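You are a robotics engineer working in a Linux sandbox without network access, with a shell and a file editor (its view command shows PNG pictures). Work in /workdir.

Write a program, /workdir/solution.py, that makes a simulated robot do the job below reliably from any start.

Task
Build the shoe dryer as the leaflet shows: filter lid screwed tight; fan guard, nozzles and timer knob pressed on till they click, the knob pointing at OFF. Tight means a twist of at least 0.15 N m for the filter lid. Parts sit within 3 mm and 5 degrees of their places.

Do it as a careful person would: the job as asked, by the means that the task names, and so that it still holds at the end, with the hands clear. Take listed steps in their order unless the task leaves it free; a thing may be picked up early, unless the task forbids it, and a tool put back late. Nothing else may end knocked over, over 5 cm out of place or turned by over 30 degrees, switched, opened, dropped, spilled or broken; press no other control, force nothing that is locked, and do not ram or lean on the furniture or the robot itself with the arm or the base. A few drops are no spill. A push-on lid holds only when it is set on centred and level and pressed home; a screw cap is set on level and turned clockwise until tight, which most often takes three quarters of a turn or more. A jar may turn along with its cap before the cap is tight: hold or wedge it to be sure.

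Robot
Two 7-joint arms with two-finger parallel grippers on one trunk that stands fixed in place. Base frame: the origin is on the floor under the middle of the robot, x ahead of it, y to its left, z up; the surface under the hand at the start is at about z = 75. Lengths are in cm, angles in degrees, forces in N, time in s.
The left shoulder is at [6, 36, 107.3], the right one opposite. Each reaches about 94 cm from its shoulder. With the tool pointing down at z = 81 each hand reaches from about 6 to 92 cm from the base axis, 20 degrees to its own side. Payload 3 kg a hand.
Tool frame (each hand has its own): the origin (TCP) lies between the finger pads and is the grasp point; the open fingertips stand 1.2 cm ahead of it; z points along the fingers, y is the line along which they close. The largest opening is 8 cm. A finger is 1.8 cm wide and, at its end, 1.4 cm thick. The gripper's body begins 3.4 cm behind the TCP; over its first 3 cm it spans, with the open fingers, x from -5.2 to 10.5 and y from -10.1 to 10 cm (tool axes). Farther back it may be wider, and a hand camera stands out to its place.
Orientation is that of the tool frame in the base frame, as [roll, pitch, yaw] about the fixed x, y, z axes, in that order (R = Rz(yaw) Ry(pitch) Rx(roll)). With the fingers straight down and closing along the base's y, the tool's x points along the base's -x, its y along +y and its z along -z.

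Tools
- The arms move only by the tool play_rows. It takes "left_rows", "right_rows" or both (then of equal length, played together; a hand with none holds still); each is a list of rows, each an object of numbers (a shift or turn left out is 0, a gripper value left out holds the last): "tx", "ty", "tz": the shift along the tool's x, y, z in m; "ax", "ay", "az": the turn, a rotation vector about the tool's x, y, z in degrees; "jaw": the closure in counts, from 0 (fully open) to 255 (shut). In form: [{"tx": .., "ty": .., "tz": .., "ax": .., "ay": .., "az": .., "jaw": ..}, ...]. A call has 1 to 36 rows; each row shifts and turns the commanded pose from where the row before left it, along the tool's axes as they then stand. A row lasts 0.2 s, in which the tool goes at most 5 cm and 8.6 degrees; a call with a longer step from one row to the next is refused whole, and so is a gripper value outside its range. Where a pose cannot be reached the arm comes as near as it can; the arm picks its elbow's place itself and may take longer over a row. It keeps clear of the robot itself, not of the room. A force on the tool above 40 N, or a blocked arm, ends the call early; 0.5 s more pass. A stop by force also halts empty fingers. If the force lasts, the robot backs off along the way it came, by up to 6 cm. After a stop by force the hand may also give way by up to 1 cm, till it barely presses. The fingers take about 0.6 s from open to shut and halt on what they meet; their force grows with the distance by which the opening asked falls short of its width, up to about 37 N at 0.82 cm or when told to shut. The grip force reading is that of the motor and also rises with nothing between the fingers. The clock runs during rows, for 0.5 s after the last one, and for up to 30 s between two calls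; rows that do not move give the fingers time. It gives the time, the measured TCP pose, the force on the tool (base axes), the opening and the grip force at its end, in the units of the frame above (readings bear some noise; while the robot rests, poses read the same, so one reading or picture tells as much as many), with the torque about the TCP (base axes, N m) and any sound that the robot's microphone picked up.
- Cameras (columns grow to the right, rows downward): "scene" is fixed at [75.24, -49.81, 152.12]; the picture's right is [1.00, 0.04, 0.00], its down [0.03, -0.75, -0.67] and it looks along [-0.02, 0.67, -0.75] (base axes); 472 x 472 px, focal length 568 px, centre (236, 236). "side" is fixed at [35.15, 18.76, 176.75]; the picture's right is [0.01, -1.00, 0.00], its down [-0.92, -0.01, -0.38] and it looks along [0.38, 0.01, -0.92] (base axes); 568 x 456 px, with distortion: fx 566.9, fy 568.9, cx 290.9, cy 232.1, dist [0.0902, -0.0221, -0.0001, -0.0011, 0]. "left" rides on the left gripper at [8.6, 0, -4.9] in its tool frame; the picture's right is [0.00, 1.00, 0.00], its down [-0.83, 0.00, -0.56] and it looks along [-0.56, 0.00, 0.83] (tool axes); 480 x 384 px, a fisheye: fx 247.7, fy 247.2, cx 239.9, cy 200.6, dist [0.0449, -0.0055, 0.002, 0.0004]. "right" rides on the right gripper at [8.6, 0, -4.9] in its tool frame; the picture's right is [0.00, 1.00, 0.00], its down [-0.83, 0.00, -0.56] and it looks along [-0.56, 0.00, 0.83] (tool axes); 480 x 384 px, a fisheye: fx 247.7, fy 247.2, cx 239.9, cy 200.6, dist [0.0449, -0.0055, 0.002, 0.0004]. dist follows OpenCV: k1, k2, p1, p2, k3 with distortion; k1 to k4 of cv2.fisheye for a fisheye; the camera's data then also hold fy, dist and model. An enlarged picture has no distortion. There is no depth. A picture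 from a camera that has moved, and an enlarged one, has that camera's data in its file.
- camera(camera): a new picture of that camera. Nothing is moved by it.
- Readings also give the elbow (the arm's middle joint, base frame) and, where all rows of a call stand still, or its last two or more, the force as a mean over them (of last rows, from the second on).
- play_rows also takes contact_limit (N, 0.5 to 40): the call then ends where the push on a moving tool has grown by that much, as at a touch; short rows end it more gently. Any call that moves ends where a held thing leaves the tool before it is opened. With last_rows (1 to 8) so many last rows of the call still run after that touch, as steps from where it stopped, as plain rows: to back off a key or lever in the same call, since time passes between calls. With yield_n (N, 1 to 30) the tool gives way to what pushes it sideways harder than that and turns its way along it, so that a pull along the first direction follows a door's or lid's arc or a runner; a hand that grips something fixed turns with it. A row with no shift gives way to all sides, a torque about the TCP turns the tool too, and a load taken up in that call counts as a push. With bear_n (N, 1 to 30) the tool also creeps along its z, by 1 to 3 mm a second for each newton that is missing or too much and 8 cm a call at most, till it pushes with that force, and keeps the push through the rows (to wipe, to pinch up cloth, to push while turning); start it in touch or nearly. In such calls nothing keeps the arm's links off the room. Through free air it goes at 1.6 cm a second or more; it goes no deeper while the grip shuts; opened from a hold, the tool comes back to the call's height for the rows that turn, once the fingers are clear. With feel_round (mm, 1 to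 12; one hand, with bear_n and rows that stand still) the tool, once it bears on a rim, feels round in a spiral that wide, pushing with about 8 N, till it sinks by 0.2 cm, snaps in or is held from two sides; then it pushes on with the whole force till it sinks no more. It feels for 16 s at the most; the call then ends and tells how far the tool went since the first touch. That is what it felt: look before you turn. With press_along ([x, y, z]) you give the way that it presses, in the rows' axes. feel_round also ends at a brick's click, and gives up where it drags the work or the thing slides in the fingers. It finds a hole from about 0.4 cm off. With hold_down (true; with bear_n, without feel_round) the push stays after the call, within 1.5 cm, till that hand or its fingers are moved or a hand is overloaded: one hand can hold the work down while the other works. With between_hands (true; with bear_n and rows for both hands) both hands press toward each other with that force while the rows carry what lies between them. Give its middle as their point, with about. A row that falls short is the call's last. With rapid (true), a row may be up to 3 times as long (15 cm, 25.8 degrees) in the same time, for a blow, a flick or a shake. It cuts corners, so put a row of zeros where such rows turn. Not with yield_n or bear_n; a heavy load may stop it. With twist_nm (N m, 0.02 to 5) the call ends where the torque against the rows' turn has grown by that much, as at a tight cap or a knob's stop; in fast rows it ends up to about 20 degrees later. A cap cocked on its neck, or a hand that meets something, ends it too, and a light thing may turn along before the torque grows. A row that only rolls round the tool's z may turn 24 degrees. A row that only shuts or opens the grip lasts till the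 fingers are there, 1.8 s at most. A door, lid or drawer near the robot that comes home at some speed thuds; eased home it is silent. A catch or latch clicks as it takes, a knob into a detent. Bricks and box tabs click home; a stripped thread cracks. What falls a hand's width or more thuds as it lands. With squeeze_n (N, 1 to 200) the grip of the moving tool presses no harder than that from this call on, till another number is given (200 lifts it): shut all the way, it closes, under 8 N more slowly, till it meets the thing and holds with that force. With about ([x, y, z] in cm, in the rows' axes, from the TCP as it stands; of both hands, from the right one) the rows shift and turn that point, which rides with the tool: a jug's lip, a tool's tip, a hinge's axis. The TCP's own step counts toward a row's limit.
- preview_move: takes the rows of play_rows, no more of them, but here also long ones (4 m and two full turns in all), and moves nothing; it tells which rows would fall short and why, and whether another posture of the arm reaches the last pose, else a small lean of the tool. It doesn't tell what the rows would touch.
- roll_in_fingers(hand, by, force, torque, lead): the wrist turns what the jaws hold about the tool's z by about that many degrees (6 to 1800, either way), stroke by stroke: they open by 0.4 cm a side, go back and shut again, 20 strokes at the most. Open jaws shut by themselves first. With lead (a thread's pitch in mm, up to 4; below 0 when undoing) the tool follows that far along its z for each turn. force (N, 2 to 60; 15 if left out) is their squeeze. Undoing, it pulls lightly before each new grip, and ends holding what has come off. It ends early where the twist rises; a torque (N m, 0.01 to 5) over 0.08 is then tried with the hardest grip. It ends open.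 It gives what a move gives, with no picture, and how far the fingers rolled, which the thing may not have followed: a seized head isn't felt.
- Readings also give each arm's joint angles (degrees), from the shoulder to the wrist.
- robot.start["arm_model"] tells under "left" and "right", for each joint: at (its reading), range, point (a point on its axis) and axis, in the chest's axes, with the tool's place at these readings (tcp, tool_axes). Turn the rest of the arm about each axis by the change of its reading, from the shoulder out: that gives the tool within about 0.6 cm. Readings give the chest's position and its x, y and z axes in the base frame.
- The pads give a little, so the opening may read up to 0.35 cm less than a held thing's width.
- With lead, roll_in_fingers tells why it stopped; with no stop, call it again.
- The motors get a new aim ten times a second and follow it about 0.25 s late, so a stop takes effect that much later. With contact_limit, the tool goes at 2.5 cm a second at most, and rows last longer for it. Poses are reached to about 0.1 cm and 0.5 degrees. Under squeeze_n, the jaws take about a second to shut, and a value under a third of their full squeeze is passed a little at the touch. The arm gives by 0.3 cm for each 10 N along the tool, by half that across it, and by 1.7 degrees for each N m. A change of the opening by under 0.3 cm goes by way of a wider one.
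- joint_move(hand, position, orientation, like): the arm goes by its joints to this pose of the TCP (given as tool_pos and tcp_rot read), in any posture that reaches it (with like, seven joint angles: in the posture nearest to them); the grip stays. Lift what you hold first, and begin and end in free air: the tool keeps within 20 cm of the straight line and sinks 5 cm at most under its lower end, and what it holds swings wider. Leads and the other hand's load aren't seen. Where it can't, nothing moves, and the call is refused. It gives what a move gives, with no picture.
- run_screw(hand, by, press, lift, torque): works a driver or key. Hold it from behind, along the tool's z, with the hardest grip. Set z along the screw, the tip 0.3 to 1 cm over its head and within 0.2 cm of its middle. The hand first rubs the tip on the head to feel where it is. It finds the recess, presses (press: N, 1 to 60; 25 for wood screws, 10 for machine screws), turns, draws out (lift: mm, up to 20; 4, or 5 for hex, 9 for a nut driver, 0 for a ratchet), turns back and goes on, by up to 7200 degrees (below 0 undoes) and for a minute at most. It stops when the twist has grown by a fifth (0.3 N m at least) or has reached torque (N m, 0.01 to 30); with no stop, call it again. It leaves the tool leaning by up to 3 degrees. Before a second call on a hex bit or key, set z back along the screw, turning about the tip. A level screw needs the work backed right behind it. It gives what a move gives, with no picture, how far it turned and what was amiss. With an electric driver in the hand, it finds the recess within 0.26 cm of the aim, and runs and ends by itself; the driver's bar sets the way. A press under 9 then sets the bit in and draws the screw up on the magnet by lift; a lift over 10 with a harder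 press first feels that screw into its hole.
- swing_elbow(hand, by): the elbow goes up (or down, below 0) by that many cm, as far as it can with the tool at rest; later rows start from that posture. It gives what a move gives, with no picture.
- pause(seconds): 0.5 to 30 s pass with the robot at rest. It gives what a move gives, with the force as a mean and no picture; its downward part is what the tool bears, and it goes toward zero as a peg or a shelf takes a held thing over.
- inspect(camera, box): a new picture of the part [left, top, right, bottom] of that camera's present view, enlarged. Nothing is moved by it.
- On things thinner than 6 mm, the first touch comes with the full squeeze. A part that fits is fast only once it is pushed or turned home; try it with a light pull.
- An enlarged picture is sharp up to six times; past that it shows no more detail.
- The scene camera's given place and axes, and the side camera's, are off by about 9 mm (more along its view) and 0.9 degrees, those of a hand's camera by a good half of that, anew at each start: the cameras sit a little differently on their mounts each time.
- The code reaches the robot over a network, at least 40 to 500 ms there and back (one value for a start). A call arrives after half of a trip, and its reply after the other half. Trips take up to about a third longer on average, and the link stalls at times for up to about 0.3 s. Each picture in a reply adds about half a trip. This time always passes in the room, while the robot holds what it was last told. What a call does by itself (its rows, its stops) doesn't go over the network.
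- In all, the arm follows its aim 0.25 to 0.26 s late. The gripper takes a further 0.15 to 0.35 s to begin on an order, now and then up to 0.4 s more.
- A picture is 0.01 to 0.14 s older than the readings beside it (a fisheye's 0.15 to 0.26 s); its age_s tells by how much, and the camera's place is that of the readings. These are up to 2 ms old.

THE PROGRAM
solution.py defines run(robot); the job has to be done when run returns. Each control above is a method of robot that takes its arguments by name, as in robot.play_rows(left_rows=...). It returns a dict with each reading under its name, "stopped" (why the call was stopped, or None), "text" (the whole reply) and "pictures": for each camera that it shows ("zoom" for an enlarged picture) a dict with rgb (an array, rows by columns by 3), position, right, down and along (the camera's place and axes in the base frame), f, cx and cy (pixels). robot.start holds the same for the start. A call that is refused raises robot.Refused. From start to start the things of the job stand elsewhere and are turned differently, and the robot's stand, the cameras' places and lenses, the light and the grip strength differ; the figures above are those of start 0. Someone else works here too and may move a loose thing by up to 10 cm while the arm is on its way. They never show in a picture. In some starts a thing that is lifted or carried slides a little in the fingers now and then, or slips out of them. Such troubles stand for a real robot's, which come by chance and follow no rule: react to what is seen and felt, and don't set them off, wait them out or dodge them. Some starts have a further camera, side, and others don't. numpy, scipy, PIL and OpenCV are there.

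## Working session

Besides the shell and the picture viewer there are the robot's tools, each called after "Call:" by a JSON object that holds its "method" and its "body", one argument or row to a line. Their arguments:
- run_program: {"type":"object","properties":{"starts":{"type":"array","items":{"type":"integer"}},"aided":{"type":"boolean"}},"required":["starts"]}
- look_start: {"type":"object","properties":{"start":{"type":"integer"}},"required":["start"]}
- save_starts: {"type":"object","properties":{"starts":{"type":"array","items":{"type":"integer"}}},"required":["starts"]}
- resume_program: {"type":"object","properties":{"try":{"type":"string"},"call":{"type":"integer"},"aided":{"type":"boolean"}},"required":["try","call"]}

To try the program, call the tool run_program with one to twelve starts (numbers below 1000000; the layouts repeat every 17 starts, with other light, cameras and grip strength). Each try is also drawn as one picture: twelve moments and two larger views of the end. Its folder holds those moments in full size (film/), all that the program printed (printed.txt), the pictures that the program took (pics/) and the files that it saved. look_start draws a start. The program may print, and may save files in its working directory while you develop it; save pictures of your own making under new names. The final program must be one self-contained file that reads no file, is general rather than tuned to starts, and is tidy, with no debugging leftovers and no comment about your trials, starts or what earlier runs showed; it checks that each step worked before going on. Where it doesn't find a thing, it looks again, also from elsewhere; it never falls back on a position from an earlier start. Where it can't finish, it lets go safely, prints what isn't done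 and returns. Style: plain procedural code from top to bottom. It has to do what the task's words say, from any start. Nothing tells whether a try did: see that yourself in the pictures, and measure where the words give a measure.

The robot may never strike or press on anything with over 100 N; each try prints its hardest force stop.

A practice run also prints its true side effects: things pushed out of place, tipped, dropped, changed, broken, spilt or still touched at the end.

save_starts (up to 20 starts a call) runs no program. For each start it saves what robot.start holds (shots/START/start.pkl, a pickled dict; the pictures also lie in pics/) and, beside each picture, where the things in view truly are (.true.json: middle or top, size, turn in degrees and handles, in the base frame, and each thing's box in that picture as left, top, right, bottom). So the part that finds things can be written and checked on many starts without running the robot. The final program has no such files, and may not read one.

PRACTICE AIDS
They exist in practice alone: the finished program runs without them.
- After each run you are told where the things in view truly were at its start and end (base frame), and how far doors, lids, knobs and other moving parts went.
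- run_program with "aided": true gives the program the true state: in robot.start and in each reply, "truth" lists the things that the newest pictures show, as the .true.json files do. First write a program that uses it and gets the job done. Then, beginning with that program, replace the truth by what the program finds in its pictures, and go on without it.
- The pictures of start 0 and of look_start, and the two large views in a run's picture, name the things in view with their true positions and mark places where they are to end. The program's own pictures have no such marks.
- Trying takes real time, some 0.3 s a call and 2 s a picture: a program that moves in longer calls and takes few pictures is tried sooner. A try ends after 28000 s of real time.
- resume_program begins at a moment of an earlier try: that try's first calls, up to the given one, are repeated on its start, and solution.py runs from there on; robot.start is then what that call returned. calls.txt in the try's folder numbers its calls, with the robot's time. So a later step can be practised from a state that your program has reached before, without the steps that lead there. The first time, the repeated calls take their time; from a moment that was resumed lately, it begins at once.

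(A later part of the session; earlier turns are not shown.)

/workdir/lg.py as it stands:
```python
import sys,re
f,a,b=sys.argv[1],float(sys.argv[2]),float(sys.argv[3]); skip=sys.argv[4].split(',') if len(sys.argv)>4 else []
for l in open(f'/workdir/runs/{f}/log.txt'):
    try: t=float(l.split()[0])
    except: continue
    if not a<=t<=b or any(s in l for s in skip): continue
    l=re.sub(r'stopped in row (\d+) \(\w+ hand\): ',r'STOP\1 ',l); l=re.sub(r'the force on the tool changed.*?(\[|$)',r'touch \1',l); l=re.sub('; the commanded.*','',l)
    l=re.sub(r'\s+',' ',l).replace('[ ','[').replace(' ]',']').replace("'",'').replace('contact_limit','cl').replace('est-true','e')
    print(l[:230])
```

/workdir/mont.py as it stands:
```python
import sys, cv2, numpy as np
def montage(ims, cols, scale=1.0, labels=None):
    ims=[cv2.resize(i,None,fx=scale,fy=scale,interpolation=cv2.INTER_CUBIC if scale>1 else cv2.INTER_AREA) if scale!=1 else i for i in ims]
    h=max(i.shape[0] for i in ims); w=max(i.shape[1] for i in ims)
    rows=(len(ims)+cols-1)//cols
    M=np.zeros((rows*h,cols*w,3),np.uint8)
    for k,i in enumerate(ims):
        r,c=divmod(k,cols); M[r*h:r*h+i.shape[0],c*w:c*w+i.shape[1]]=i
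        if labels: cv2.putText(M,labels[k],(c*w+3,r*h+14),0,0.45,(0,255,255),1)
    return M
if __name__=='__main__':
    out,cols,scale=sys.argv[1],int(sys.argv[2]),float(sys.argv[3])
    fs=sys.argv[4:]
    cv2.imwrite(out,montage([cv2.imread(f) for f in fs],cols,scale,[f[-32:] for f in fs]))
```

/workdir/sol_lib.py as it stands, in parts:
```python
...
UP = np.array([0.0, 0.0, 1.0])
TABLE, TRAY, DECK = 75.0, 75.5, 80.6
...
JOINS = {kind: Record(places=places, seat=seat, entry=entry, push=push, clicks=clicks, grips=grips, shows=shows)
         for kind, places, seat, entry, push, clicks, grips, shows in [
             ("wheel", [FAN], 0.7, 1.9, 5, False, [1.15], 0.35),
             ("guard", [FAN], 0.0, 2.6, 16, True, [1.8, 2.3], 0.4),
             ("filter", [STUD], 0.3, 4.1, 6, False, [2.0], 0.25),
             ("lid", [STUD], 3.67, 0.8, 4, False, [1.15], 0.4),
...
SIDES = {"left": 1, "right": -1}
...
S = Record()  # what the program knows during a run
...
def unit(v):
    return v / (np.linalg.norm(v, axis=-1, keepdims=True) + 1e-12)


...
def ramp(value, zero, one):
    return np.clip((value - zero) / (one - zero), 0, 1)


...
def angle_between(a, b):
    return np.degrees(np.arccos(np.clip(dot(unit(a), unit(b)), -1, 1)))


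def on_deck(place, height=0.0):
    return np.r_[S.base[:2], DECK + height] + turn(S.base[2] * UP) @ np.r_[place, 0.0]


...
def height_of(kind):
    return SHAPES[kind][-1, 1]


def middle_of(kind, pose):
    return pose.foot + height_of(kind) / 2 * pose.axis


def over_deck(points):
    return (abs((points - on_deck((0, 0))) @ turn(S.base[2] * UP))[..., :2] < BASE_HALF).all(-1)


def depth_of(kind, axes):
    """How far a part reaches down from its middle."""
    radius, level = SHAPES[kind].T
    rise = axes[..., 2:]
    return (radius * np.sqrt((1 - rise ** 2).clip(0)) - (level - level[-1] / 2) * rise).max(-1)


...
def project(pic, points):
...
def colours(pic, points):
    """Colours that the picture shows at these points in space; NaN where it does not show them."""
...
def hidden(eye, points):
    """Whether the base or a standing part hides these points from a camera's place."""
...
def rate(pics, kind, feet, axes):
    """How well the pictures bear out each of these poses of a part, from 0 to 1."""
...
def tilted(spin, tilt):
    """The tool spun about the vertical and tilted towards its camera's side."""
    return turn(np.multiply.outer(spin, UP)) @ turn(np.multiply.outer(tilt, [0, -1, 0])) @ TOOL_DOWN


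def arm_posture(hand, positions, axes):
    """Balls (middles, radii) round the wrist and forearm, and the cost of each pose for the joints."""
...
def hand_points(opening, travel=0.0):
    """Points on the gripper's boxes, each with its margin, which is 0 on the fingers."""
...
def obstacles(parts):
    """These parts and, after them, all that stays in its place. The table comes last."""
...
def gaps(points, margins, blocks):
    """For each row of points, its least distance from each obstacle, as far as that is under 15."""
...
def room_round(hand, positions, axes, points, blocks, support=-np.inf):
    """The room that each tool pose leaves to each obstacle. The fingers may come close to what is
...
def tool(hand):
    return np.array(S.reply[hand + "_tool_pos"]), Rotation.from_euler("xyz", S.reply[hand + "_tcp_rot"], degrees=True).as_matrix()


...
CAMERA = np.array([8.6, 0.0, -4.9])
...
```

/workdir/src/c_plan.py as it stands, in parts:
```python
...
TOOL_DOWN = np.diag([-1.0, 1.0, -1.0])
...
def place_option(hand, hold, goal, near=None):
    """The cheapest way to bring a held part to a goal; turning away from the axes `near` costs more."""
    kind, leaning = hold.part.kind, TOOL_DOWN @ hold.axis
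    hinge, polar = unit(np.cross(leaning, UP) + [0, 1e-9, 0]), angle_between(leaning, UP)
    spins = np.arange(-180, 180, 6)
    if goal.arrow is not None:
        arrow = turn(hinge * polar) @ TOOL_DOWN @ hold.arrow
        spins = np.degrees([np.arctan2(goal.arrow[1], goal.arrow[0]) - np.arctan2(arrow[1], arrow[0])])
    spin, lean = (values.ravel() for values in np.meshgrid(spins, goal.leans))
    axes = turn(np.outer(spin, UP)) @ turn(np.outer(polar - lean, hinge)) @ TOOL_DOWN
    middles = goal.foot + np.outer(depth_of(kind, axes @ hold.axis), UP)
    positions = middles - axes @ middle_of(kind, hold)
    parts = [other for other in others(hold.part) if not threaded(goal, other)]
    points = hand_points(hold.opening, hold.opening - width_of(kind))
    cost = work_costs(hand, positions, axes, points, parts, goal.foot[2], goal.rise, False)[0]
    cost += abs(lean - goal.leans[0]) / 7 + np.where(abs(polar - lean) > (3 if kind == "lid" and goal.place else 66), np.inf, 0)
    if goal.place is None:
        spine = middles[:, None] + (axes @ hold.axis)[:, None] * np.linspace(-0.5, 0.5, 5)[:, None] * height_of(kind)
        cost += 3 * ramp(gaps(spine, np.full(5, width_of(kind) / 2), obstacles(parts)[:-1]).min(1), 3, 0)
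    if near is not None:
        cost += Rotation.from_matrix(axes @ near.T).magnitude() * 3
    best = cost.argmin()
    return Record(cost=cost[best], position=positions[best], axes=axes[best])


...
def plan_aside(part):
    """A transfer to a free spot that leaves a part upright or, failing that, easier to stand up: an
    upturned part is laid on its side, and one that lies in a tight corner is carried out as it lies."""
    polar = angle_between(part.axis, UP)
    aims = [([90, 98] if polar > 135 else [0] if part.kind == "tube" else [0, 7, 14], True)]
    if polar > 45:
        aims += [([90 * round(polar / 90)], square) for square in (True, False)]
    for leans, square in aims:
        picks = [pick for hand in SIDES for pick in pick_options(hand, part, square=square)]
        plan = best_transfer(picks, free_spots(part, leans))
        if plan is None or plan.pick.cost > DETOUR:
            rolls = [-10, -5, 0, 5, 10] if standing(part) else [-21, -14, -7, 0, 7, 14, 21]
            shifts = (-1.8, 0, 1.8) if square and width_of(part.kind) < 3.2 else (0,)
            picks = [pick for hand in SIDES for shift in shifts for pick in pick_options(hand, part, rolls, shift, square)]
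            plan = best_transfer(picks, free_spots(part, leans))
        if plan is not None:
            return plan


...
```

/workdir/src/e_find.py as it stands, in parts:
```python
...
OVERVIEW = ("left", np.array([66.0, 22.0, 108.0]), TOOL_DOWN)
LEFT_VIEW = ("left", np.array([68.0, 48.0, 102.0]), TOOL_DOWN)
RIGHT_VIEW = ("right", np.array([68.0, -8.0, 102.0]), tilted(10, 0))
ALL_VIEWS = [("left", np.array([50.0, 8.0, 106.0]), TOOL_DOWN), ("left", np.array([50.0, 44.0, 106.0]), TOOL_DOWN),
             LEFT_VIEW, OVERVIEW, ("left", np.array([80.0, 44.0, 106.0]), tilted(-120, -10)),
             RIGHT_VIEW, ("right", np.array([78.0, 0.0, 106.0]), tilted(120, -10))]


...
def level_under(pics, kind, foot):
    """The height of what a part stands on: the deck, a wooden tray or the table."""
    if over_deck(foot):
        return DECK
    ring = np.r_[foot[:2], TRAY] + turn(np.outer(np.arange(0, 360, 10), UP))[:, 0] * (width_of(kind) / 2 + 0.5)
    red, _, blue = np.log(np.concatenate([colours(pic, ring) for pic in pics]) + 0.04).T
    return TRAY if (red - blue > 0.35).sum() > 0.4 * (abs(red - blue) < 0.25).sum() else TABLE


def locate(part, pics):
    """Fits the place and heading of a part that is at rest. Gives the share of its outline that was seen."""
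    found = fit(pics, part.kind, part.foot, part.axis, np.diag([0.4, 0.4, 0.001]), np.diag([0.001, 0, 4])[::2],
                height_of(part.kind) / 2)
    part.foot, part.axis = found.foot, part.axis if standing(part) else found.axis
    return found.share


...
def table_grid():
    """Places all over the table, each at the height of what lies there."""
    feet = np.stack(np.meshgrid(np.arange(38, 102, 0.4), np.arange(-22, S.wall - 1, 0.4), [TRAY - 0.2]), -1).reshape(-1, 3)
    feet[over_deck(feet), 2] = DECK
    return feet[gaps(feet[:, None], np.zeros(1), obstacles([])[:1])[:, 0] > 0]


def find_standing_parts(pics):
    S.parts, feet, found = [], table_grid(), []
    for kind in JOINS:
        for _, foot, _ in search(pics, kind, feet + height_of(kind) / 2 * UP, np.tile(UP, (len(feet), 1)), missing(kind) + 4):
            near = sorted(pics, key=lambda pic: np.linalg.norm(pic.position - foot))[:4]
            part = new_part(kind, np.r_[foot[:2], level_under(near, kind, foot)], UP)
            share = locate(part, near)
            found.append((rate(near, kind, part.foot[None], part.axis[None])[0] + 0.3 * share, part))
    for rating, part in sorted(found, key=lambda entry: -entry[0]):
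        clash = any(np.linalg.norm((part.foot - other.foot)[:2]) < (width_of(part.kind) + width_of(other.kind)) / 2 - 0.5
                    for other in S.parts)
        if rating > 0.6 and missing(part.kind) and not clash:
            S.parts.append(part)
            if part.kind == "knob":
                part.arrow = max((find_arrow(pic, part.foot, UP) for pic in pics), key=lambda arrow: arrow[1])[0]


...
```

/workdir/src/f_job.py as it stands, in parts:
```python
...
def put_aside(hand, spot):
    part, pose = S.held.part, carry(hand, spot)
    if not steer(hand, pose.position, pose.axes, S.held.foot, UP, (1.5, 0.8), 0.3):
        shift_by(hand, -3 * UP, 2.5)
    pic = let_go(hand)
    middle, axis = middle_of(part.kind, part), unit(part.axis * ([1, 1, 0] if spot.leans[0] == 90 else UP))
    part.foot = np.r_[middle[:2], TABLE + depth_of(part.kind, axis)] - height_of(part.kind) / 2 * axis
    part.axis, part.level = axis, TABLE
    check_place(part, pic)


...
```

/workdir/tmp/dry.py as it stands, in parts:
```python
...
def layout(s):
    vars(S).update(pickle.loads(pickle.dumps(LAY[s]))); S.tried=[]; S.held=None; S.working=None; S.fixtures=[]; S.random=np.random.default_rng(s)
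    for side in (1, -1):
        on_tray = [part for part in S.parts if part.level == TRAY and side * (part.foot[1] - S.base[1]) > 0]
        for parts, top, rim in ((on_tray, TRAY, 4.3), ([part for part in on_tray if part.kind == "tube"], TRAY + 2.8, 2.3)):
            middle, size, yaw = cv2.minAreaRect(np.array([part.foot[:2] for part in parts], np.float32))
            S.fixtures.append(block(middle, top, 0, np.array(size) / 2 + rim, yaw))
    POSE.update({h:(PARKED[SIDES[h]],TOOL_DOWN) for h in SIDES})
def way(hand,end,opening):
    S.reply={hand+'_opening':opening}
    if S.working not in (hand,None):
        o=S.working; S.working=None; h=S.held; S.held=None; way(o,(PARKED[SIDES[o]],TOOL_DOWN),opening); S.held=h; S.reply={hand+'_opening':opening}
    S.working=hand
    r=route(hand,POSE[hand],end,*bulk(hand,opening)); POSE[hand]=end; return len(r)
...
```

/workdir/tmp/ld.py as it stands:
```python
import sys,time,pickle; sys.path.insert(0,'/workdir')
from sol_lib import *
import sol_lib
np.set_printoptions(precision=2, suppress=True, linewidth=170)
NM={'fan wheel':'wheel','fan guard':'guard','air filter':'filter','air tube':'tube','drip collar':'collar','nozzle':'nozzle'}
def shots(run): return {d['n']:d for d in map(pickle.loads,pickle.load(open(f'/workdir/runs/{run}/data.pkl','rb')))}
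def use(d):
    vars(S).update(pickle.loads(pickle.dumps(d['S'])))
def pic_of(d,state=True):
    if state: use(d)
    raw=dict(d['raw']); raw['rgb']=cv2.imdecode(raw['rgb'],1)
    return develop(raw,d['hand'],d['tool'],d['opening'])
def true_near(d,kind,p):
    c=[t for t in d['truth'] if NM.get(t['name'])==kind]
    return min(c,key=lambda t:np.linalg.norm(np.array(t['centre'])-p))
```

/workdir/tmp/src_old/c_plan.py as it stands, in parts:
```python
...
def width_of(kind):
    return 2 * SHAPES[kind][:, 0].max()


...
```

```bash
cd /workdir; export OMP_NUM_THREADS=1; cat > tmp/w3.py <<'EOF'
from dry import *
import itertools
D=shots('014_start45'); d=D[sorted(D)[0]]; pic0=pic_of(d)
camR=pic0.tool[1].T@pic0.axes
def view(hand,p,R):
    return Record(**{**vars(pic0),'position':p+R@CAMERA,'axes':R@camR})
cands=[]
for hand in SIDES:
  for x in range(48,90,6):
    for y in range(-14,54,8):
      for spin in range(-180,180,30):
        for tilt in (-20,-10,0):
            R=tilted(spin,tilt); P=np.array([x,y,105.])+np.array([[0,0,0],[2,2,2],[2,-2,2],[-2,2,-2],[-2,-2,-2],[0,0,6]])
            c=arm_posture(hand,P,np.array([R]*6))[2].max()
            if c<0.7: cands.append((hand,P[0],spin,tilt))
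print(len(cands))
cov=[];W=[];PT=[]
for s,full in ((0,0),(10,1),(13,1),(8,0),(4,1)):
    layout(s)
    if full:
        for kk in ('wheel','guard','filter','lid','tube'):
            for p,place in zip([p for p in S.parts if p.kind==kk],JOINS[kk].places): p.place=place; p.foot=on_deck(place,JOINS[kk].seat)
    S.mount={h:np.zeros(6) for h in SIDES}
    g=np.stack(np.meshgrid(np.arange(40,98,2.),np.arange(-21,63,2.),[76.]),-1).reshape(-1,3); g[over_deck(g),2]=81.5
    g=g[gaps(g[:,None],np.zeros(1),obstacles(S.parts)).min(1)>0.85]
    C=[]
    for hand,p,spin,tilt in cands:
        R=tilted(spin,tilt); v=view(hand,p,R)
        ok=room_round(hand,p[None],R[None],hand_points(8.),obstacles(S.parts)).min()>2
        dist=np.linalg.norm(g-v.position,axis=1)
        C.append((np.isfinite(colours(v,g)[:,0])&~hidden(v.position,g))*ramp(dist,70,42)*ok)
    cov.append(np.array(C)); PT.append(g)
cov=np.concatenate(cov,1); PT=np.vstack(PT)
pickle.dump((cands,cov,PT),open('cov.pkl','wb'))
def score(c): return (np.minimum(c,1)*2+np.minimum(c,2)+0.3*np.minimum(c,3)).sum(-1)
for n in (5,6,7):
    sel=[]
    for it in range(n*4):
        if len(sel)==n: sel.pop(0)
        base=cov[sel].sum(0) if sel else 0
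        sel.append(int(score(cov+base).argmax()))
    c=cov[sel].sum(0); print(n,[cands[i] for i in sel],'<0.5: %.3f <1.5: %.3f'%((c<0.5).mean(),(c<1.5).mean()))
EOF
cd tmp; time python3 w3.py
```

```text
1734
5 [('left', array([ 60.,  18., 105.]), 0, -10), ('left', array([ 66.,  18., 105.]), -180, -20), ('left', array([ 78.,  42., 105.]), -90, -10), ('right', array([ 60.,   2., 105.]), 90, -20), ('left', array([ 78.,  26., 105.]), -150, -20)] <0.5: 0.000 <1.5: 0.026
6 [('left', array([ 60.,  18., 105.]), 0, -10), ('left', array([ 78.,  18., 105.]), -180, -10), ('left', array([ 66.,  50., 105.]), -90, 0), ('right', array([ 72.,  -6., 105.]), 90, 0), ('left', array([ 78.,  34., 105.]), -90, -20), ('right', array([ 60.,   2., 105.]), 90, -20)] <0.5: 0.000 <1.5: 0.006
7 [('left', array([ 66.,  18., 105.]), 0, -20), ('right', array([ 78.,  -6., 105.]), -180, -20), ('left', array([ 66.,  50., 105.]), -90, 0), ('right', array([ 72.,  -6., 105.]), 90, 0), ('left', array([ 78.,  42., 105.]), -90, -10), ('left', array([ 54.,  18., 105.]), 30, -20), ('left', array([ 84.,  26., 105.]), -150, -20)] <0.5: 0.000 <1.5: 0.002
real	2m46.948s
user	1m40.608s
sys	0m2.737s
```

```bash
cd /workdir; export OMP_NUM_THREADS=1; python3 - <<'EOF'
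import re
def sub(f,a,b):
    s=open(f).read(); assert s.count(a)==1,(f,a,s.count(a)); open(f,'w').write(s.replace(a,b))
sub('src/e_find.py','''ALL_VIEWS = [("left", np.array([50.0, 8.0, 106.0]), TOOL_DOWN), ("left", np.array([50.0, 44.0, 106.0]), TOOL_DOWN),
             LEFT_VIEW, OVERVIEW, ("left", np.array([80.0, 44.0, 106.0]), tilted(-120, -10)),
             RIGHT_VIEW, ("right", np.array([78.0, 0.0, 106.0]), tilted(120, -10))]
''','''ALL_VIEWS = [(hand, np.array([x, y, 105.0]), tilted(spin, tilt)) for hand, x, y, spin, tilt in [
    ("left", 56, 18, 0, -10), ("left", 62, 48, 0, 0), ("left", 66, 50, -90, 0), ("left", 78, 34, -90, -20),
    ("left", 78, 18, -180, -10), ("right", 60, 2, 90, -20), ("right", 72, -6, 90, 0), ("right", 64, -10, 10, 0)]]
''')
sub('src/e_find.py','''    S.parts, feet, found = [], table_grid(), []
''','''    S.parts, feet, found = [], table_grid(), []
    feet = feet[~over_deck(feet)]
''')
sub('src/e_find.py','''            share = locate(part, near)
            found.append((rate(near, kind, part.foot[None], part.axis[None])[0] + 0.3 * share, part))
''','''            share = locate(part, near)
            found.append(((rate(near, kind, part.foot[None], part.axis[None])[0] + 0.3 * share) * (share > 0.42), part))
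''')
sub('src/e_find.py','if rating > 0.6 and','if rating > 0.5 and')
sub('src/e_find.py','''    """The height of what a part stands on: the deck, a wooden tray or the table."""
    if over_deck(foot):
        return DECK
''','''    """The height of what a part stands on: a wooden tray or the table."""
''')
sub('src/c_plan.py','''    polar = angle_between(part.axis, UP)
    aims = [([90, 98] if polar > 135 else [0] if part.kind == "tube" else [0, 7, 14], True)]
    if polar > 45:
''','''    polar, tipping = angle_between(part.axis, UP), np.degrees(np.arctan2(width_of(part.kind), height_of(part.kind)))
    aims = [(np.arange(0, 0.8 * tipping, 8), True)]
    if polar > 115:
        aims.append((np.arange(90, 90 + 0.8 * (90 - tipping), 8), True))
    if polar > 45:
''')
sub('src/c_plan.py','''    spin, lean = (values.ravel() for values in np.meshgrid(spins, goal.leans))
''','''    leans = [lean for lean in goal.leans if abs(polar - lean) < (3 if kind == "lid" and goal.place else 66)]
    if not leans:
        return Record(cost=np.inf)
    spin, lean = (values.ravel() for values in np.meshgrid(spins, leans))
''')
sub('src/c_plan.py','''    cost += abs(lean - goal.leans[0]) / 7 + np.where(abs(polar - lean) > (3 if kind == "lid" and goal.place else 66), np.inf, 0)
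''','''    cost += abs(lean - goal.leans[0]) / (12 + 4 * width_of(kind) / height_of(kind))
''')
sub('src/f_job.py','''    middle, axis = middle_of(part.kind, part), unit(part.axis * ([1, 1, 0] if spot.leans[0] == 90 else UP))
    part.foot = np.r_[middle[:2], TABLE + depth_of(part.kind, axis)] - height_of(part.kind) / 2 * axis
''','''    axis = unit(part.axis * ([1, 1, 0] if spot.leans[0] == 90 else UP))
    rolled = np.cross(np.cross(part.axis, axis), UP) * (depth_of(part.kind, part.axis) + depth_of(part.kind, axis)) / 2
    middle = middle_of(part.kind, part) + rolled
    part.foot = np.r_[middle[:2], TABLE + depth_of(part.kind, axis)] - height_of(part.kind) / 2 * axis
''')
EOF
python3 build.py dev; cd tmp; cat > w1.py <<'EOF'
from dry import *
for s in (0,4,8,10,13):
  layout(s)
  for hand,p,R in ALL_VIEWS+ALL_VIEWS[::-1]:
    c=max(arm_posture(hand,(p+d)[None],R[None])[2][0] for d in ([0,0,0],[2,2,2],[2,-2,2],[-2,2,0],[-2,-2,0]))
    print(round(c,1),way(hand,(p+[2,-2,2],R),8.),end=' | ')
  print()
EOF
python3 w1.py; nohup python3 dry2.py 1 60 > d1.txt 2>&1 &
```

```text
0.0 3 | 0.0 2 | 0.2 1 | 0.4 1 | 0.4 2 | 0.1 3 | 0.5 1 | 0.0 1 | 0.0 1 | 0.5 1 | 0.1 1 | 0.4 3 | 0.4 2 | 0.2 1 | 0.0 1 | 0.0 2 | 
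0.0 3 | 0.0 2 | 0.2 1 | 0.4 1 | 0.4 2 | 0.1 3 | 0.5 1 | 0.0 1 | 0.0 1 | 0.5 1 | 0.1 1 | 0.4 3 | 0.4 2 | 0.2 1 | 0.0 1 | 0.0 2 | 
0.0 3 | 0.0 2 | 0.2 1 | 0.4 1 | 0.4 2 | 0.1 3 | 0.5 1 | 0.0 1 | 0.0 1 | 0.5 1 | 0.1 1 | 0.4 3 | 0.4 2 | 0.2 1 | 0.0 1 | 0.0 2 | 
0.0 3 | 0.0 2 | 0.2 1 | 0.4 1 | 0.4 2 | 0.1 3 | 0.5 1 | 0.0 1 | 0.0 1 | 0.5 1 | 0.1 1 | 0.4 3 | 0.4 2 | 0.2 1 | 0.0 1 | 0.0 2 | 
0.0 3 | 0.0 2 | 0.2 1 | 0.4 1 | 0.4 2 | 0.1 3 | 0.5 1 | 0.0 1 | 0.0 1 | 0.5 1 | 0.1 1 | 0.4 3 | 0.4 2 | 0.2 1 | 0.0 1 | 0.0 2 | 
```

Call:
{"method": "run_program", "body": {
  "starts": [45,47,54,49,5],
  "aided": true
}}

```text
start 45: the program ran to its end; ended at 1163 s after 843 calls; force stops 0; side effects: none; picture: runs/015_start45/film.png
truly, at the start (base frame, cm): dryer base middle [78.8, 22.6, 80.0], turned -92.0 degrees; air tube middle [86.9, 51.7, 83.0], turned -93.0 degrees; drip collar middle [79.6, 56.7, 76.3], turned -93.0 degrees; air tube middle [83.2, -9.5, 83.0], turned -90.0 degrees; drip collar middle [75.7, -4.9, 76.3], turned -90.0 degrees; air tube middle [87.1, 57.9, 83.0], turned -93.0 degrees; drip collar middle [79.2, 47.5, 76.3], turned -93.0 degrees; air tube middle [83.2, -15.7, 83.0], turned -90.0 degrees; drip collar middle [75.7, -14.1, 76.3], turned -90.0 degrees; fan wheel middle [64.3, 48.1, 76.2], turned -93.0 degrees; air filter middle [60.8, -4.8, 77.0], turned -90.0 degrees; nozzle middle [71.6, 57.0, 78.2], turned -93.0 degrees; nozzle middle [67.7, -4.9, 78.2], turned -90.0 degrees; nozzle middle [71.2, 47.8, 78.2], turned -93.0 degrees; nozzle middle [67.7, -14.1, 78.2], turned -90.0 degrees; fan guard middle [64.7, 57.3, 76.9], turned -93.0 degrees
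truly, at the end (base frame, cm): dryer base middle [78.8, 22.6, 80.0], turned -92.0 degrees; air tube middle [86.9, 51.7, 83.0], turned -93.0 degrees; drip collar middle [79.6, 56.7, 76.3], turned -93.0 degrees; air tube middle [83.2, -9.5, 83.0], turned -90.0 degrees; drip collar middle [75.7, -4.9, 76.3], turned -90.0 degrees; air tube middle [87.1, 57.9, 83.0], turned -93.0 degrees; drip collar middle [79.2, 47.5, 76.3], turned -93.0 degrees; air tube middle [83.2, -15.7, 83.0], turned -90.0 degrees; drip collar middle [75.7, -14.1, 76.3], turned -90.0 degrees; fan wheel middle [84.0, 22.4, 82.0], turned -99.0 degrees; air filter middle [73.8, 26.8, 82.4], turned -78.0 degrees; nozzle middle [71.6, 57.0, 78.2], turned -93.0 degrees; nozzle middle [67.7, -4.9, 78.2], turned -90.0 degrees; nozzle middle [71.2, 47.8, 78.2], turned -93.0 degrees; nozzle middle [67.7, -14.1, 78.2], turned -90.0 degrees; fan guard middle [84.0, 22.5, 82.0], turned -165.0 degrees
Trying again, as the lid is not where it should be.
Trying again, as there is no way to take the lid.
Trying again, as there is no way to take the lid.
Trying again, as there is no way to take the lid.
Trying again, as there is no way to take the lid.
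Trying again, as there is no way to take the lid.
Trying again, as there is no way to take the lid.
Trying again, as there is no way to take the lid.
Trying again, as there is no way to take the lid.
Trying again, as there is no way to take the lid.
Trying again, as there is no way to take the lid.
Trying again, as there is no way to take the lid.
Trying again, as there is no way to take the lid.
Trying again, as there is no way to take the lid.
Trying again, as there is no way to take the lid.
Trying again, as there is no way to take the lid.
Trying again, as there is no way to take the lid.
Trying again, as there is no way to take the lid.
Trying again, as there is no way to take the lid.
Giving up, as the lid could not be fitted.
Not fitted: 1 lid, 1 knob, 4 tube, 4 collar, 4 nozzle.

start 47: the program ran to its end; ended at 1084 s after 619 calls; force stops 0; side effects: none; picture: runs/015_start47/film.png
truly, at the start (base frame, cm): dryer base middle [69.9, 23.1, 80.0], turned -93.0 degrees; air tube middle [80.3, 52.4, 83.0], turned -92.0 degrees; drip collar middle [73.0, 57.3, 76.3], turned -92.0 degrees; air tube middle [80.4, -5.4, 83.0], turned -85.0 degrees; drip collar middle [72.5, -1.5, 76.3], turned -85.0 degrees; air tube middle [80.5, 58.6, 83.0], turned -92.0 degrees; drip collar middle [72.6, 48.1, 76.3], turned -92.0 degrees; air tube middle [81.0, -11.6, 83.0], turned -85.0 degrees; drip collar middle [73.4, -10.7, 76.3], turned -85.0 degrees; fan wheel middle [57.7, 48.8, 76.2], turned -92.0 degrees; air filter middle [57.7, -2.9, 77.0], turned -85.0 degrees; nozzle middle [65.0, 57.7, 78.2], turned -92.0 degrees; nozzle middle [64.5, -2.3, 78.2], turned -85.0 degrees; nozzle middle [64.6, 48.5, 78.2], turned -92.0 degrees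; nozzle middle [65.4, -11.4, 78.2], turned -85.0 degrees; fan guard middle [58.1, 57.9, 76.9], turned -92.0 degrees
truly, at the end (base frame, cm): dryer base middle [69.9, 23.1, 80.0], turned -93.0 degrees; air tube middle [75.1, 10.7, 88.1], turned -159.0 degrees; drip collar middle [64.7, 35.6, 83.9], turned 15.0 degrees; air tube middle [76.2, 35.0, 88.1], turned -24.0 degrees; drip collar middle [75.1, 10.7, 83.9], turned 113.0 degrees; air tube middle [64.7, 35.6, 88.1], turned -176.0 degrees; drip collar middle [63.5, 11.2, 83.9], turned 87.0 degrees; air tube middle [63.5, 11.2, 88.1], turned -60.0 degrees; drip collar middle [76.3, 35.1, 83.9], turned -175.0 degrees; fan wheel middle [75.1, 22.9, 82.0], turned -116.0 degrees; air filter middle [65.1, 27.3, 82.4], turned 40.0 degrees; nozzle middle [64.6, 35.6, 96.9], turned 4.0 degrees; nozzle middle [75.1, 10.7, 96.9], turned -73.0 degrees; nozzle middle [76.2, 35.0, 96.9], turned -140.0 degrees; nozzle middle [63.5, 11.2, 96.9], turned -74.0 degrees; fan guard middle [75.1, 22.9, 82.0], turned -165.0 degrees
Trying again, as the filter slipped out.
The shoe dryer is built.

start 54: the program ran to its end; ended at 1118 s after 651 calls; force stops 0; side effects: none; picture: runs/015_start54/film.png
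truly, at the start (base frame, cm): dryer base middle [70.0, 21.7, 80.0], turned -88.0 degrees; air tube middle [82.4, 52.1, 83.0], turned -92.0 degrees; drip collar middle [75.1, 57.0, 76.3], turned -92.0 degrees; air tube middle [79.3, -6.8, 83.0], turned -83.0 degrees; drip collar middle [71.3, -3.2, 76.3], turned -83.0 degrees; air tube middle [82.6, 58.3, 83.0], turned -92.0 degrees; drip collar middle [74.7, 47.8, 76.3], turned -92.0 degrees; air tube middle [80.0, -13.0, 83.0], turned -83.0 degrees; drip collar middle [72.4, -12.3, 76.3], turned -83.0 degrees; fan wheel middle [59.8, 48.3, 76.2], turned -92.0 degrees; air filter middle [56.5, -4.9, 77.0], turned -83.0 degrees; nozzle middle [67.1, 57.3, 78.2], turned -92.0 degrees; nozzle middle [63.3, -4.1, 78.2], turned -83.0 degrees; nozzle middle [66.7, 48.1, 78.2], turned -92.0 degrees; nozzle middle [64.4, -13.2, 78.2], turned -83.0 degrees; fan guard middle [60.2, 57.5, 76.9], turned -92.0 degrees
truly, at the end (base frame, cm): dryer base middle [69.9, 21.7, 80.0], turned -88.0 degrees; air tube middle [75.2, 34.2, 88.1], turned -141.0 degrees; drip collar middle [63.6, 33.6, 83.9], turned -163.0 degrees; air tube middle [76.3, 9.8, 88.1], turned -65.0 degrees; drip collar middle [75.2, 34.1, 83.9], turned 0.0 degrees; air tube middle [63.6, 33.7, 88.1], turned 172.0 degrees; drip collar middle [64.7, 9.2, 83.9], turned 153.0 degrees; air tube middle [64.7, 9.2, 88.1], turned -77.0 degrees; drip collar middle [76.3, 9.7, 83.9], turned -155.0 degrees; fan wheel middle [75.1, 22.0, 82.0], turned 164.0 degrees; air filter middle [64.8, 25.5, 82.4], turned -112.0 degrees; nozzle middle [64.6, 9.2, 96.9], turned 160.0 degrees; nozzle middle [76.2, 9.8, 96.9], turned -68.0 degrees; nozzle middle [63.6, 33.6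, 96.9], turned -141.0 degrees; nozzle middle [75.2, 34.2, 96.9], turned -48.0 degrees; fan guard middle [75.1, 21.9, 82.0], turned 124.0 degrees
Trying again, as the wheel slipped out.
The shoe dryer is built.

start 49: the program ran to its end; ended at 1259 s after 779 calls; force stops 0; side effects: none; picture: runs/015_start49/film.png
truly, at the start (base frame, cm): dryer base middle [74.3, 22.1, 80.0], turned -79.0 degrees; air tube middle [85.4, 53.2, 83.0], turned -87.0 degrees; drip collar middle [77.7, 57.4, 76.3], turned -87.0 degrees; air tube middle [82.0, -7.1, 83.0], turned -86.0 degrees; drip collar middle [74.2, -3.0, 76.3], turned -86.0 degrees; air tube middle [85.2, 59.4, 83.0], turned -87.0 degrees; drip collar middle [78.2, 48.3, 76.3], turned -87.0 degrees; air tube middle [82.4, -13.2, 83.0], turned -86.0 degrees; drip collar middle [74.8, -12.1, 76.3], turned -86.0 degrees; fan wheel middle [63.3, 47.6, 76.2], turned -87.0 degrees; air filter middle [59.3, -3.9, 77.0], turned -86.0 degrees; nozzle middle [69.8, 57.1, 78.2], turned -87.0 degrees; nozzle middle [66.2, -3.5, 78.2], turned -86.0 degrees; nozzle middle [70.2, 47.9, 78.2], turned -87.0 degrees; nozzle middle [66.8, -12.7, 78.2], turned -86.0 degrees; fan guard middle [62.9, 56.8, 76.9], turned -87.0 degrees
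truly, at the end (base frame, cm): dryer base middle [74.3, 22.1, 80.0], turned -79.0 degrees; air tube middle [82.4, 11.3, 88.1], turned -147.0 degrees; drip collar middle [66.2, 33.0, 83.9], turned 14.0 degrees; air tube middle [77.6, 35.2, 88.1], turned -69.0 degrees; drip collar middle [71.0, 9.0, 83.9], turned 40.0 degrees; air tube middle [66.2, 32.9, 88.1], turned 123.0 degrees; drip collar middle [77.6, 35.2, 83.9], turned -62.0 degrees; air tube middle [71.0, 9.0, 88.1], turned -74.0 degrees; drip collar middle [82.4, 11.3, 83.9], turned -92.0 degrees; fan wheel middle [79.4, 23.2, 82.0], turned -160.0 degrees; air filter middle [68.6, 25.1, 82.4], turned -86.0 degrees; nozzle middle [77.6, 35.2, 96.9], turned -171.0 degrees; nozzle middle [82.3, 11.3, 96.9], turned -38.0 degrees; nozzle middle [70.9, 9.0, 96.9], turned 176.0 degrees; nozzle middle [66.2, 32.9, 96.9], turned 108.0 degrees; fan guard middle [79.4, 23.1, 82.0], turned -178.0 degrees
Trying again, as the base seems to have moved.
Trying again, as the nozzle slipped out.
Trying again, as the right arm did not get there: stopped in row 4 (right hand): the held thing left the tool; the commanded pose is now the measured one.
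Trying again, as the nozzle is not where it should be.
The shoe dryer is built.

start 5: the program ran to its end; ended at 1000 s after 632 calls; force stops 0; side effects: none; picture: runs/015_start5/film.png
truly, at the start (base frame, cm): dryer base middle [77.6, 23.7, 80.0], turned -89.0 degrees; air tube middle [85.1, 51.9, 83.0], turned -92.0 degrees; drip collar middle [77.7, 56.7, 76.3], turned -92.0 degrees; air tube middle [77.8, -7.6, 83.0], turned -88.0 degrees; drip collar middle [70.1, -3.3, 76.3], turned -88.0 degrees; air tube middle [85.3, 58.1, 83.0], turned -92.0 degrees; drip collar middle [77.5, 47.5, 76.3], turned -92.0 degrees; air tube middle [78.0, -13.7, 83.0], turned -88.0 degrees; drip collar middle [70.4, -12.5, 76.3], turned -88.0 degrees; fan wheel middle [62.6, 47.9, 76.2], turned -92.0 degrees; air filter middle [55.2, -3.9, 77.0], turned -88.0 degrees; nozzle middle [69.7, 56.9, 78.2], turned -92.0 degrees; nozzle middle [62.1, -3.6, 78.2], turned -88.0 degrees; nozzle middle [69.5, 47.7, 78.2], turned -92.0 degrees; nozzle middle [62.5, -12.8, 78.2], turned -88.0 degrees; fan guard middle [62.8, 57.1, 76.9], turned -92.0 degrees
truly, at the end (base frame, cm): dryer base middle [77.5, 23.7, 80.0], turned -89.0 degrees; air tube middle [83.5, 11.5, 88.1], turned -133.0 degrees; drip collar middle [71.5, 35.8, 83.9], turned 23.0 degrees; air tube middle [83.2, 36.0, 88.1], turned -40.0 degrees; drip collar middle [83.5, 11.6, 83.9], turned -141.0 degrees; air tube middle [71.5, 35.8, 88.1], turned 124.0 degrees; drip collar middle [71.9, 11.3, 83.9], turned 124.0 degrees; air tube middle [71.9, 11.4, 88.1], turned -82.0 degrees; drip collar middle [83.1, 35.9, 83.9], turned -88.0 degrees; fan wheel middle [82.7, 23.7,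 82.0], turned -86.0 degrees; air filter middle [72.5, 27.6, 82.4], turned -75.0 degrees; nozzle middle [71.5, 35.8, 96.9], turned -175.0 degrees; nozzle middle [83.1, 36.0, 96.9], turned -39.0 degrees; nozzle middle [71.9, 11.4, 96.9], turned -170.0 degrees; nozzle middle [83.5, 11.6, 96.9], turned -52.0 degrees; fan guard middle [82.7, 23.7, 82.0], turned 175.0 degrees
Trying again, as the guard slipped out.
Trying again, as the base seems to have moved.
The shoe dryer is built.
```

```bash
cd /workdir; python3 lg.py 015_start45 170 420 'steered,travelled,  play' | head -50; grep -c OK tmp/d1.txt; grep BAD tmp/d1.txt | cut -c1-220
```

```text
 171.3 #114 fit filter [73.85 26.76 80.84] moved [-0.06 0.04 -0.06] turned 0.0 share 0.70 e [0.05 -0.04 -0.06] tilt est 0.0 true 0 
 171.3 #114 PLAN lid right at [60.78 -14.17 76.25] spin 42 tilt -0 roll 0 open 6.0 cost 0.2 to None [45. 9. 75.] [0. 8. 16. 24. 32. 40. 48. 56.] 
 184.7 #123 fit lid [60.8 -14.05 75.5] moved [0.02 0.11 0.] turned 0.0 share 0.95 
 197.9 #132 hold lid changed [-0. -0. -0.03] turned 0.0 share 0.70 
 197.9 #132 place [44.95 8.97 76.46] spin 30 tilt 0 axis [-0. -0. 1.] cost 0.2 goal [45. 9. 75.] 
 202.7 #135 let go [45.05 9.08 74.97] clicked False 
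 206.5 #139 fit lid [45.04 9.04 75.] moved [-0.01 -0.04 0.] turned 0.0 share 0.92 
 206.5 #139 PLAN lid left at [45.04 9.04 75.75] spin -48 tilt -0 roll 0 open 6.0 cost 0.8 to (-5.0, 4.0) [73.91 26.73 84.27] [0] 
 213.9 #144 swin r 0 {by: 15, elbow: [-2.44, -37.48, 138.63]} [43.99 -35.84 107.97] [-179.8 0.2 179.8] F [-0.5 0.4 -0.1] open 6.13 
 222.3 #150 fit lid [45.38 8.69 75.] moved [0.34 -0.36 0.] turned 0.0 share 0.40 
 222.3 #150 MISHAP the lid is not where it should be 
 274.8 #189 search lid [0.47 [96.9 29.2 78.2] [0.8 0. 0.5], 0.46 [97.2 17.2 79.5] [0.9 -0.5 0.1], 0.38 [87. 11.7 80.] [0.6 0.4 0.7], 0.35 [85.1 11. 83.] [0.5 -0.4 0.8]] 
 319.9 #200 search lid [0.44 [96.2 30. 77.5] [-1. -0.1 0.3], 0.44 [96.2 29. 81.2] [1. -0.2 0.]] 
 319.9 #200 STUDY lid [96.89 29.23 78.22] best [96.32 29.84 77.4] [0.99 0.09 -0.11] share 0.67 60 TAKEN 
 319.9 #200 FOUND base [78.78 22.58 -1.72] leaflet [96.6 13.42 2.] wall 64.9 [co 75.8 -4.9 75.5, no 71.2 47.8 75.5, no 67.7 -4.9 75.5, co 79.2 47.5 75.5, no 71.6 57.1 75.5, no 67.7 -14.1 75.5, co 79.7 56.7 75.5, co 75.8 -14.2 75.5
 319.9 #200 MISHAP there is no way to take the lid 
 378.8 #240 search lid [0.48 [97.1 17.6 79.7] [-0.9 0.2 -0.2], 0.46 [76.1 27.8 80.2] [-0.5 -0.4 0.7], 0.44 [75.6 38.6 77.9] [0. 1. -0.1], 0.44 [96.8 29.3 78.2] [0.9 -0. 0.3]] 
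52
BAD 8 wheel 0 inv [75.2 21.1 81.3] rel [-2.3 -0.3  0.7] 38 wh>180 l-66/-8:0.4 @-8:0.0|wh>180 r36/-0:0.1 @0:0.0|wh>180 r78/-0:0.2 @0:0.0|wh>180 r-6/-0:0.2 @0:0.0|wh>180 r120/-0:0.3 @0:0.0|wh>180 r-48/-0:0.4 @0:0.0|wh>180 
BAD 8 lid 0 inv [84.4  2.1 75.8] rel [  6.9 -19.3  -4.8] 6 !!there is no way to take the lid 3
BAD 16 tube 2 lie [93.6 49.7 76.3] rel [20.6 29.6 -4.3] 99 !!there is no way to take the tube 1
BAD 0 knob 0 inv [90.6 -3.8 75.9] rel [ 13.6 -23.2  -4.7] 41 !!there is no way to take the knob 4
BAD 2 tube 3 lie [58.7 38.5 76.3] rel [-14.8   9.7  -4.3] 243 tu>90 l60/-20:3.3 @-21:0.0|tu>90 l-30/-12:0.1 @-12:0.0|tu>90 l-36/-12:0.1 @-12:0.0|tu>90 l-30/-12:0.1 @-12:0.0|tu>90 l-30/-12:0.1 @-12:0.0|tu>90 r150/4:0.2 @4
BAD 13 knob 0 lie [81.7  7.1 76.5] rel [ 12.6 -15.3  -4.1] 258 !!there is no way to take the knob 1
BAD 14 knob 0 inv [88.9 -0.1 75.9] rel [ 16.5 -18.8  -4.7] 318 !!there is no way to take the knob 4
BAD 6 tube 3 lie [88.1  5.4 76.3] rel [ 17.  -11.4  -4.3] 49 !!there is no way to take the tube 1
```

View /workdir/runs/015_start45/film.png

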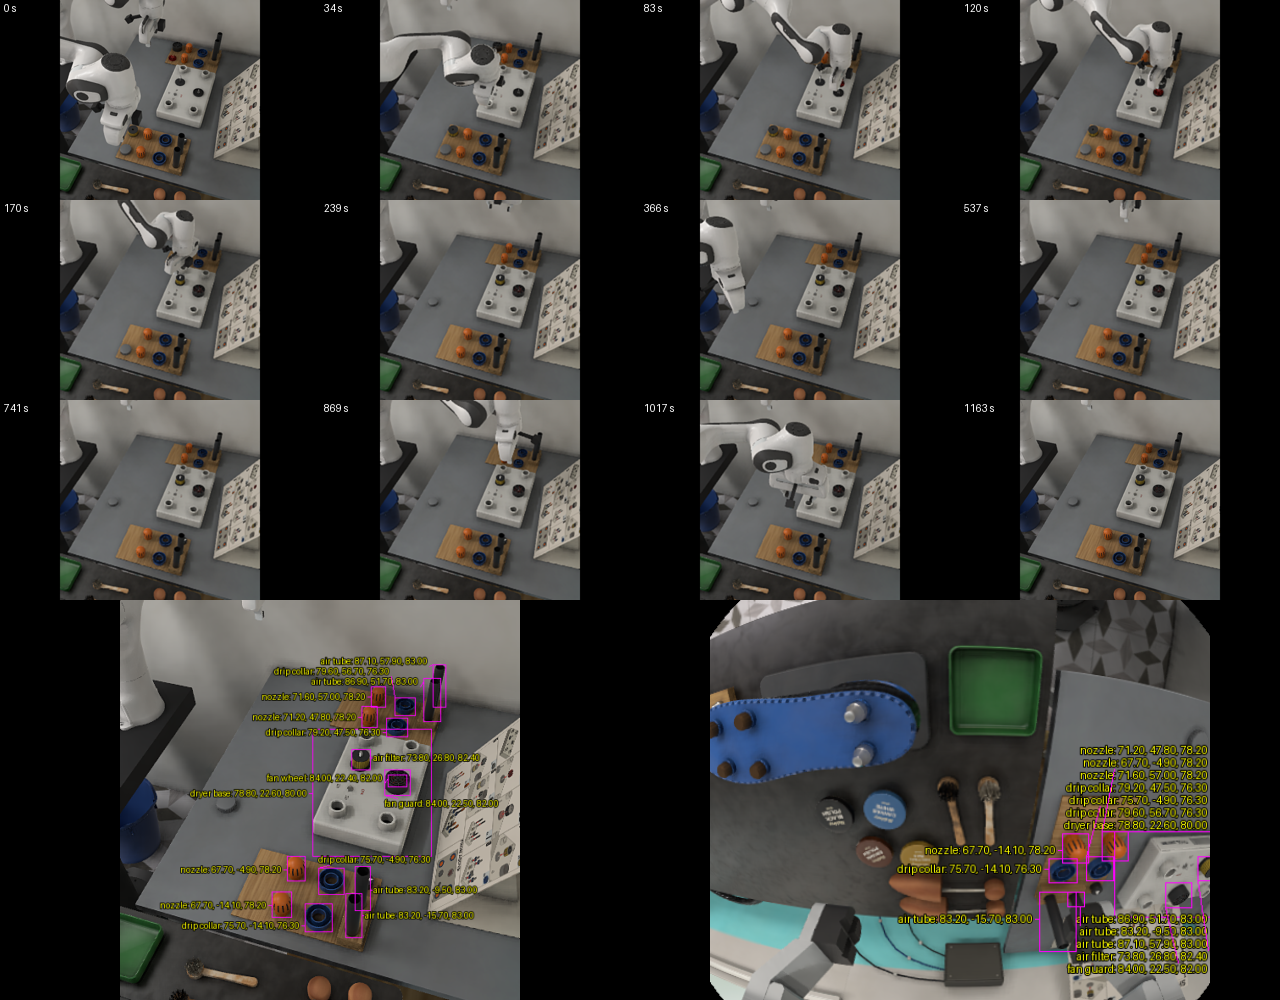

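```bash
cd /workdir; export OMP_NUM_THREADS=1; cat tmp/dbg.py; cat > tmp/w4.py <<'EOF'
from ld import *
D=shots(sys.argv[1]); P=np.array(eval(sys.argv[2])); ns=[n for n in sorted(D) if int(sys.argv[3])<=n<=int(sys.argv[4])]
tiles=[]
for n in ns:
    pic=pic_of(D[n]); px=project(pic,P); rgb=cv2.imdecode(D[n]['raw']['rgb'],1)
    h=pic.focal[0]*float(sys.argv[5] if len(sys.argv)>5 else 6)/np.linalg.norm(P-pic.position)
    M=np.array([[120/h,0,120-px[0]*120/h],[0,120/h,120-px[1]*120/h]])
    t=cv2.warpAffine(rgb,M,(240,240),flags=cv2.INTER_CUBIC); cv2.putText(t,f"{n} {D[n]['hand'][0]} {np.linalg.norm(P-pic.position):.0f}",(3,14),0,0.5,(255,255,0)); tiles.append(t)
while len(tiles)%5: tiles.append(0*tiles[0])
cv2.imwrite('a.png',np.vstack([np.hstack(tiles[i:i+5]) for i in range(0,len(tiles),5)])[...,::-1])
EOF
cd tmp; python3 w4.py 015_start45 '[45.04,9.04,75.75]' 136 190
```

```text
import sys; sys.path.insert(0,'/workdir')
import sol_lib as L
from sol_lib import *
from mont import montage
def crop(pic,kind,foot,axis,reach=0.15,size=240,half=None,label='',edges=True):
    mid=foot+SHAPES[kind][-1,1]/2*axis; c=project(pic,mid); d=np.linalg.norm(mid-camera_frame(pic)[0])
    if half is None:
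        pts=project(pic,outline(SHAPES[kind],foot[None],axis[None],camera_frame(pic)[0],0.3)[0]); c=(pts.max(0)+pts.min(0))/2; half=(pts.max(0)-pts.min(0)).max()*0.68+3
    k=size/2/half; M=np.array([[k,0,size/2-k*(c[0]-.5)-.5],[0,k,size/2-k*(c[1]-.5)-.5]])
    im=pic.layers[...,:3].copy(); im[pic.layers[...,3]<500]+=(0.08,0,0.08)
    im=cv2.warpAffine((np.clip(im,0,1.3)/1.3)**0.8*255,M,(size,size),flags=cv2.INTER_CUBIC).clip(0,255).astype(np.uint8)[...,::-1].copy()
    X,N,s,w=find_edges(pic,kind,foot,axis,reach)
    T=lambda P: ((project(pic,P)-c)*k+size/2).astype(int)
    for q in T(X): cv2.circle(im,tuple(q),1,(0,255,0),-1) if not edges else im.__setitem__((np.clip(q[1],0,size-1),np.clip(q[0],0,size-1)),(0,255,0))
    if edges:
        for q,ww in zip(T(X+s[:,None]*N),w):
            if ww>1: cv2.circle(im,tuple(q),1,(0,0,255) if ww>6 else (255,255,0),-1)
    cv2.putText(im,label,(2,12),0,0.42,(0,255,255),1)
    return im
```

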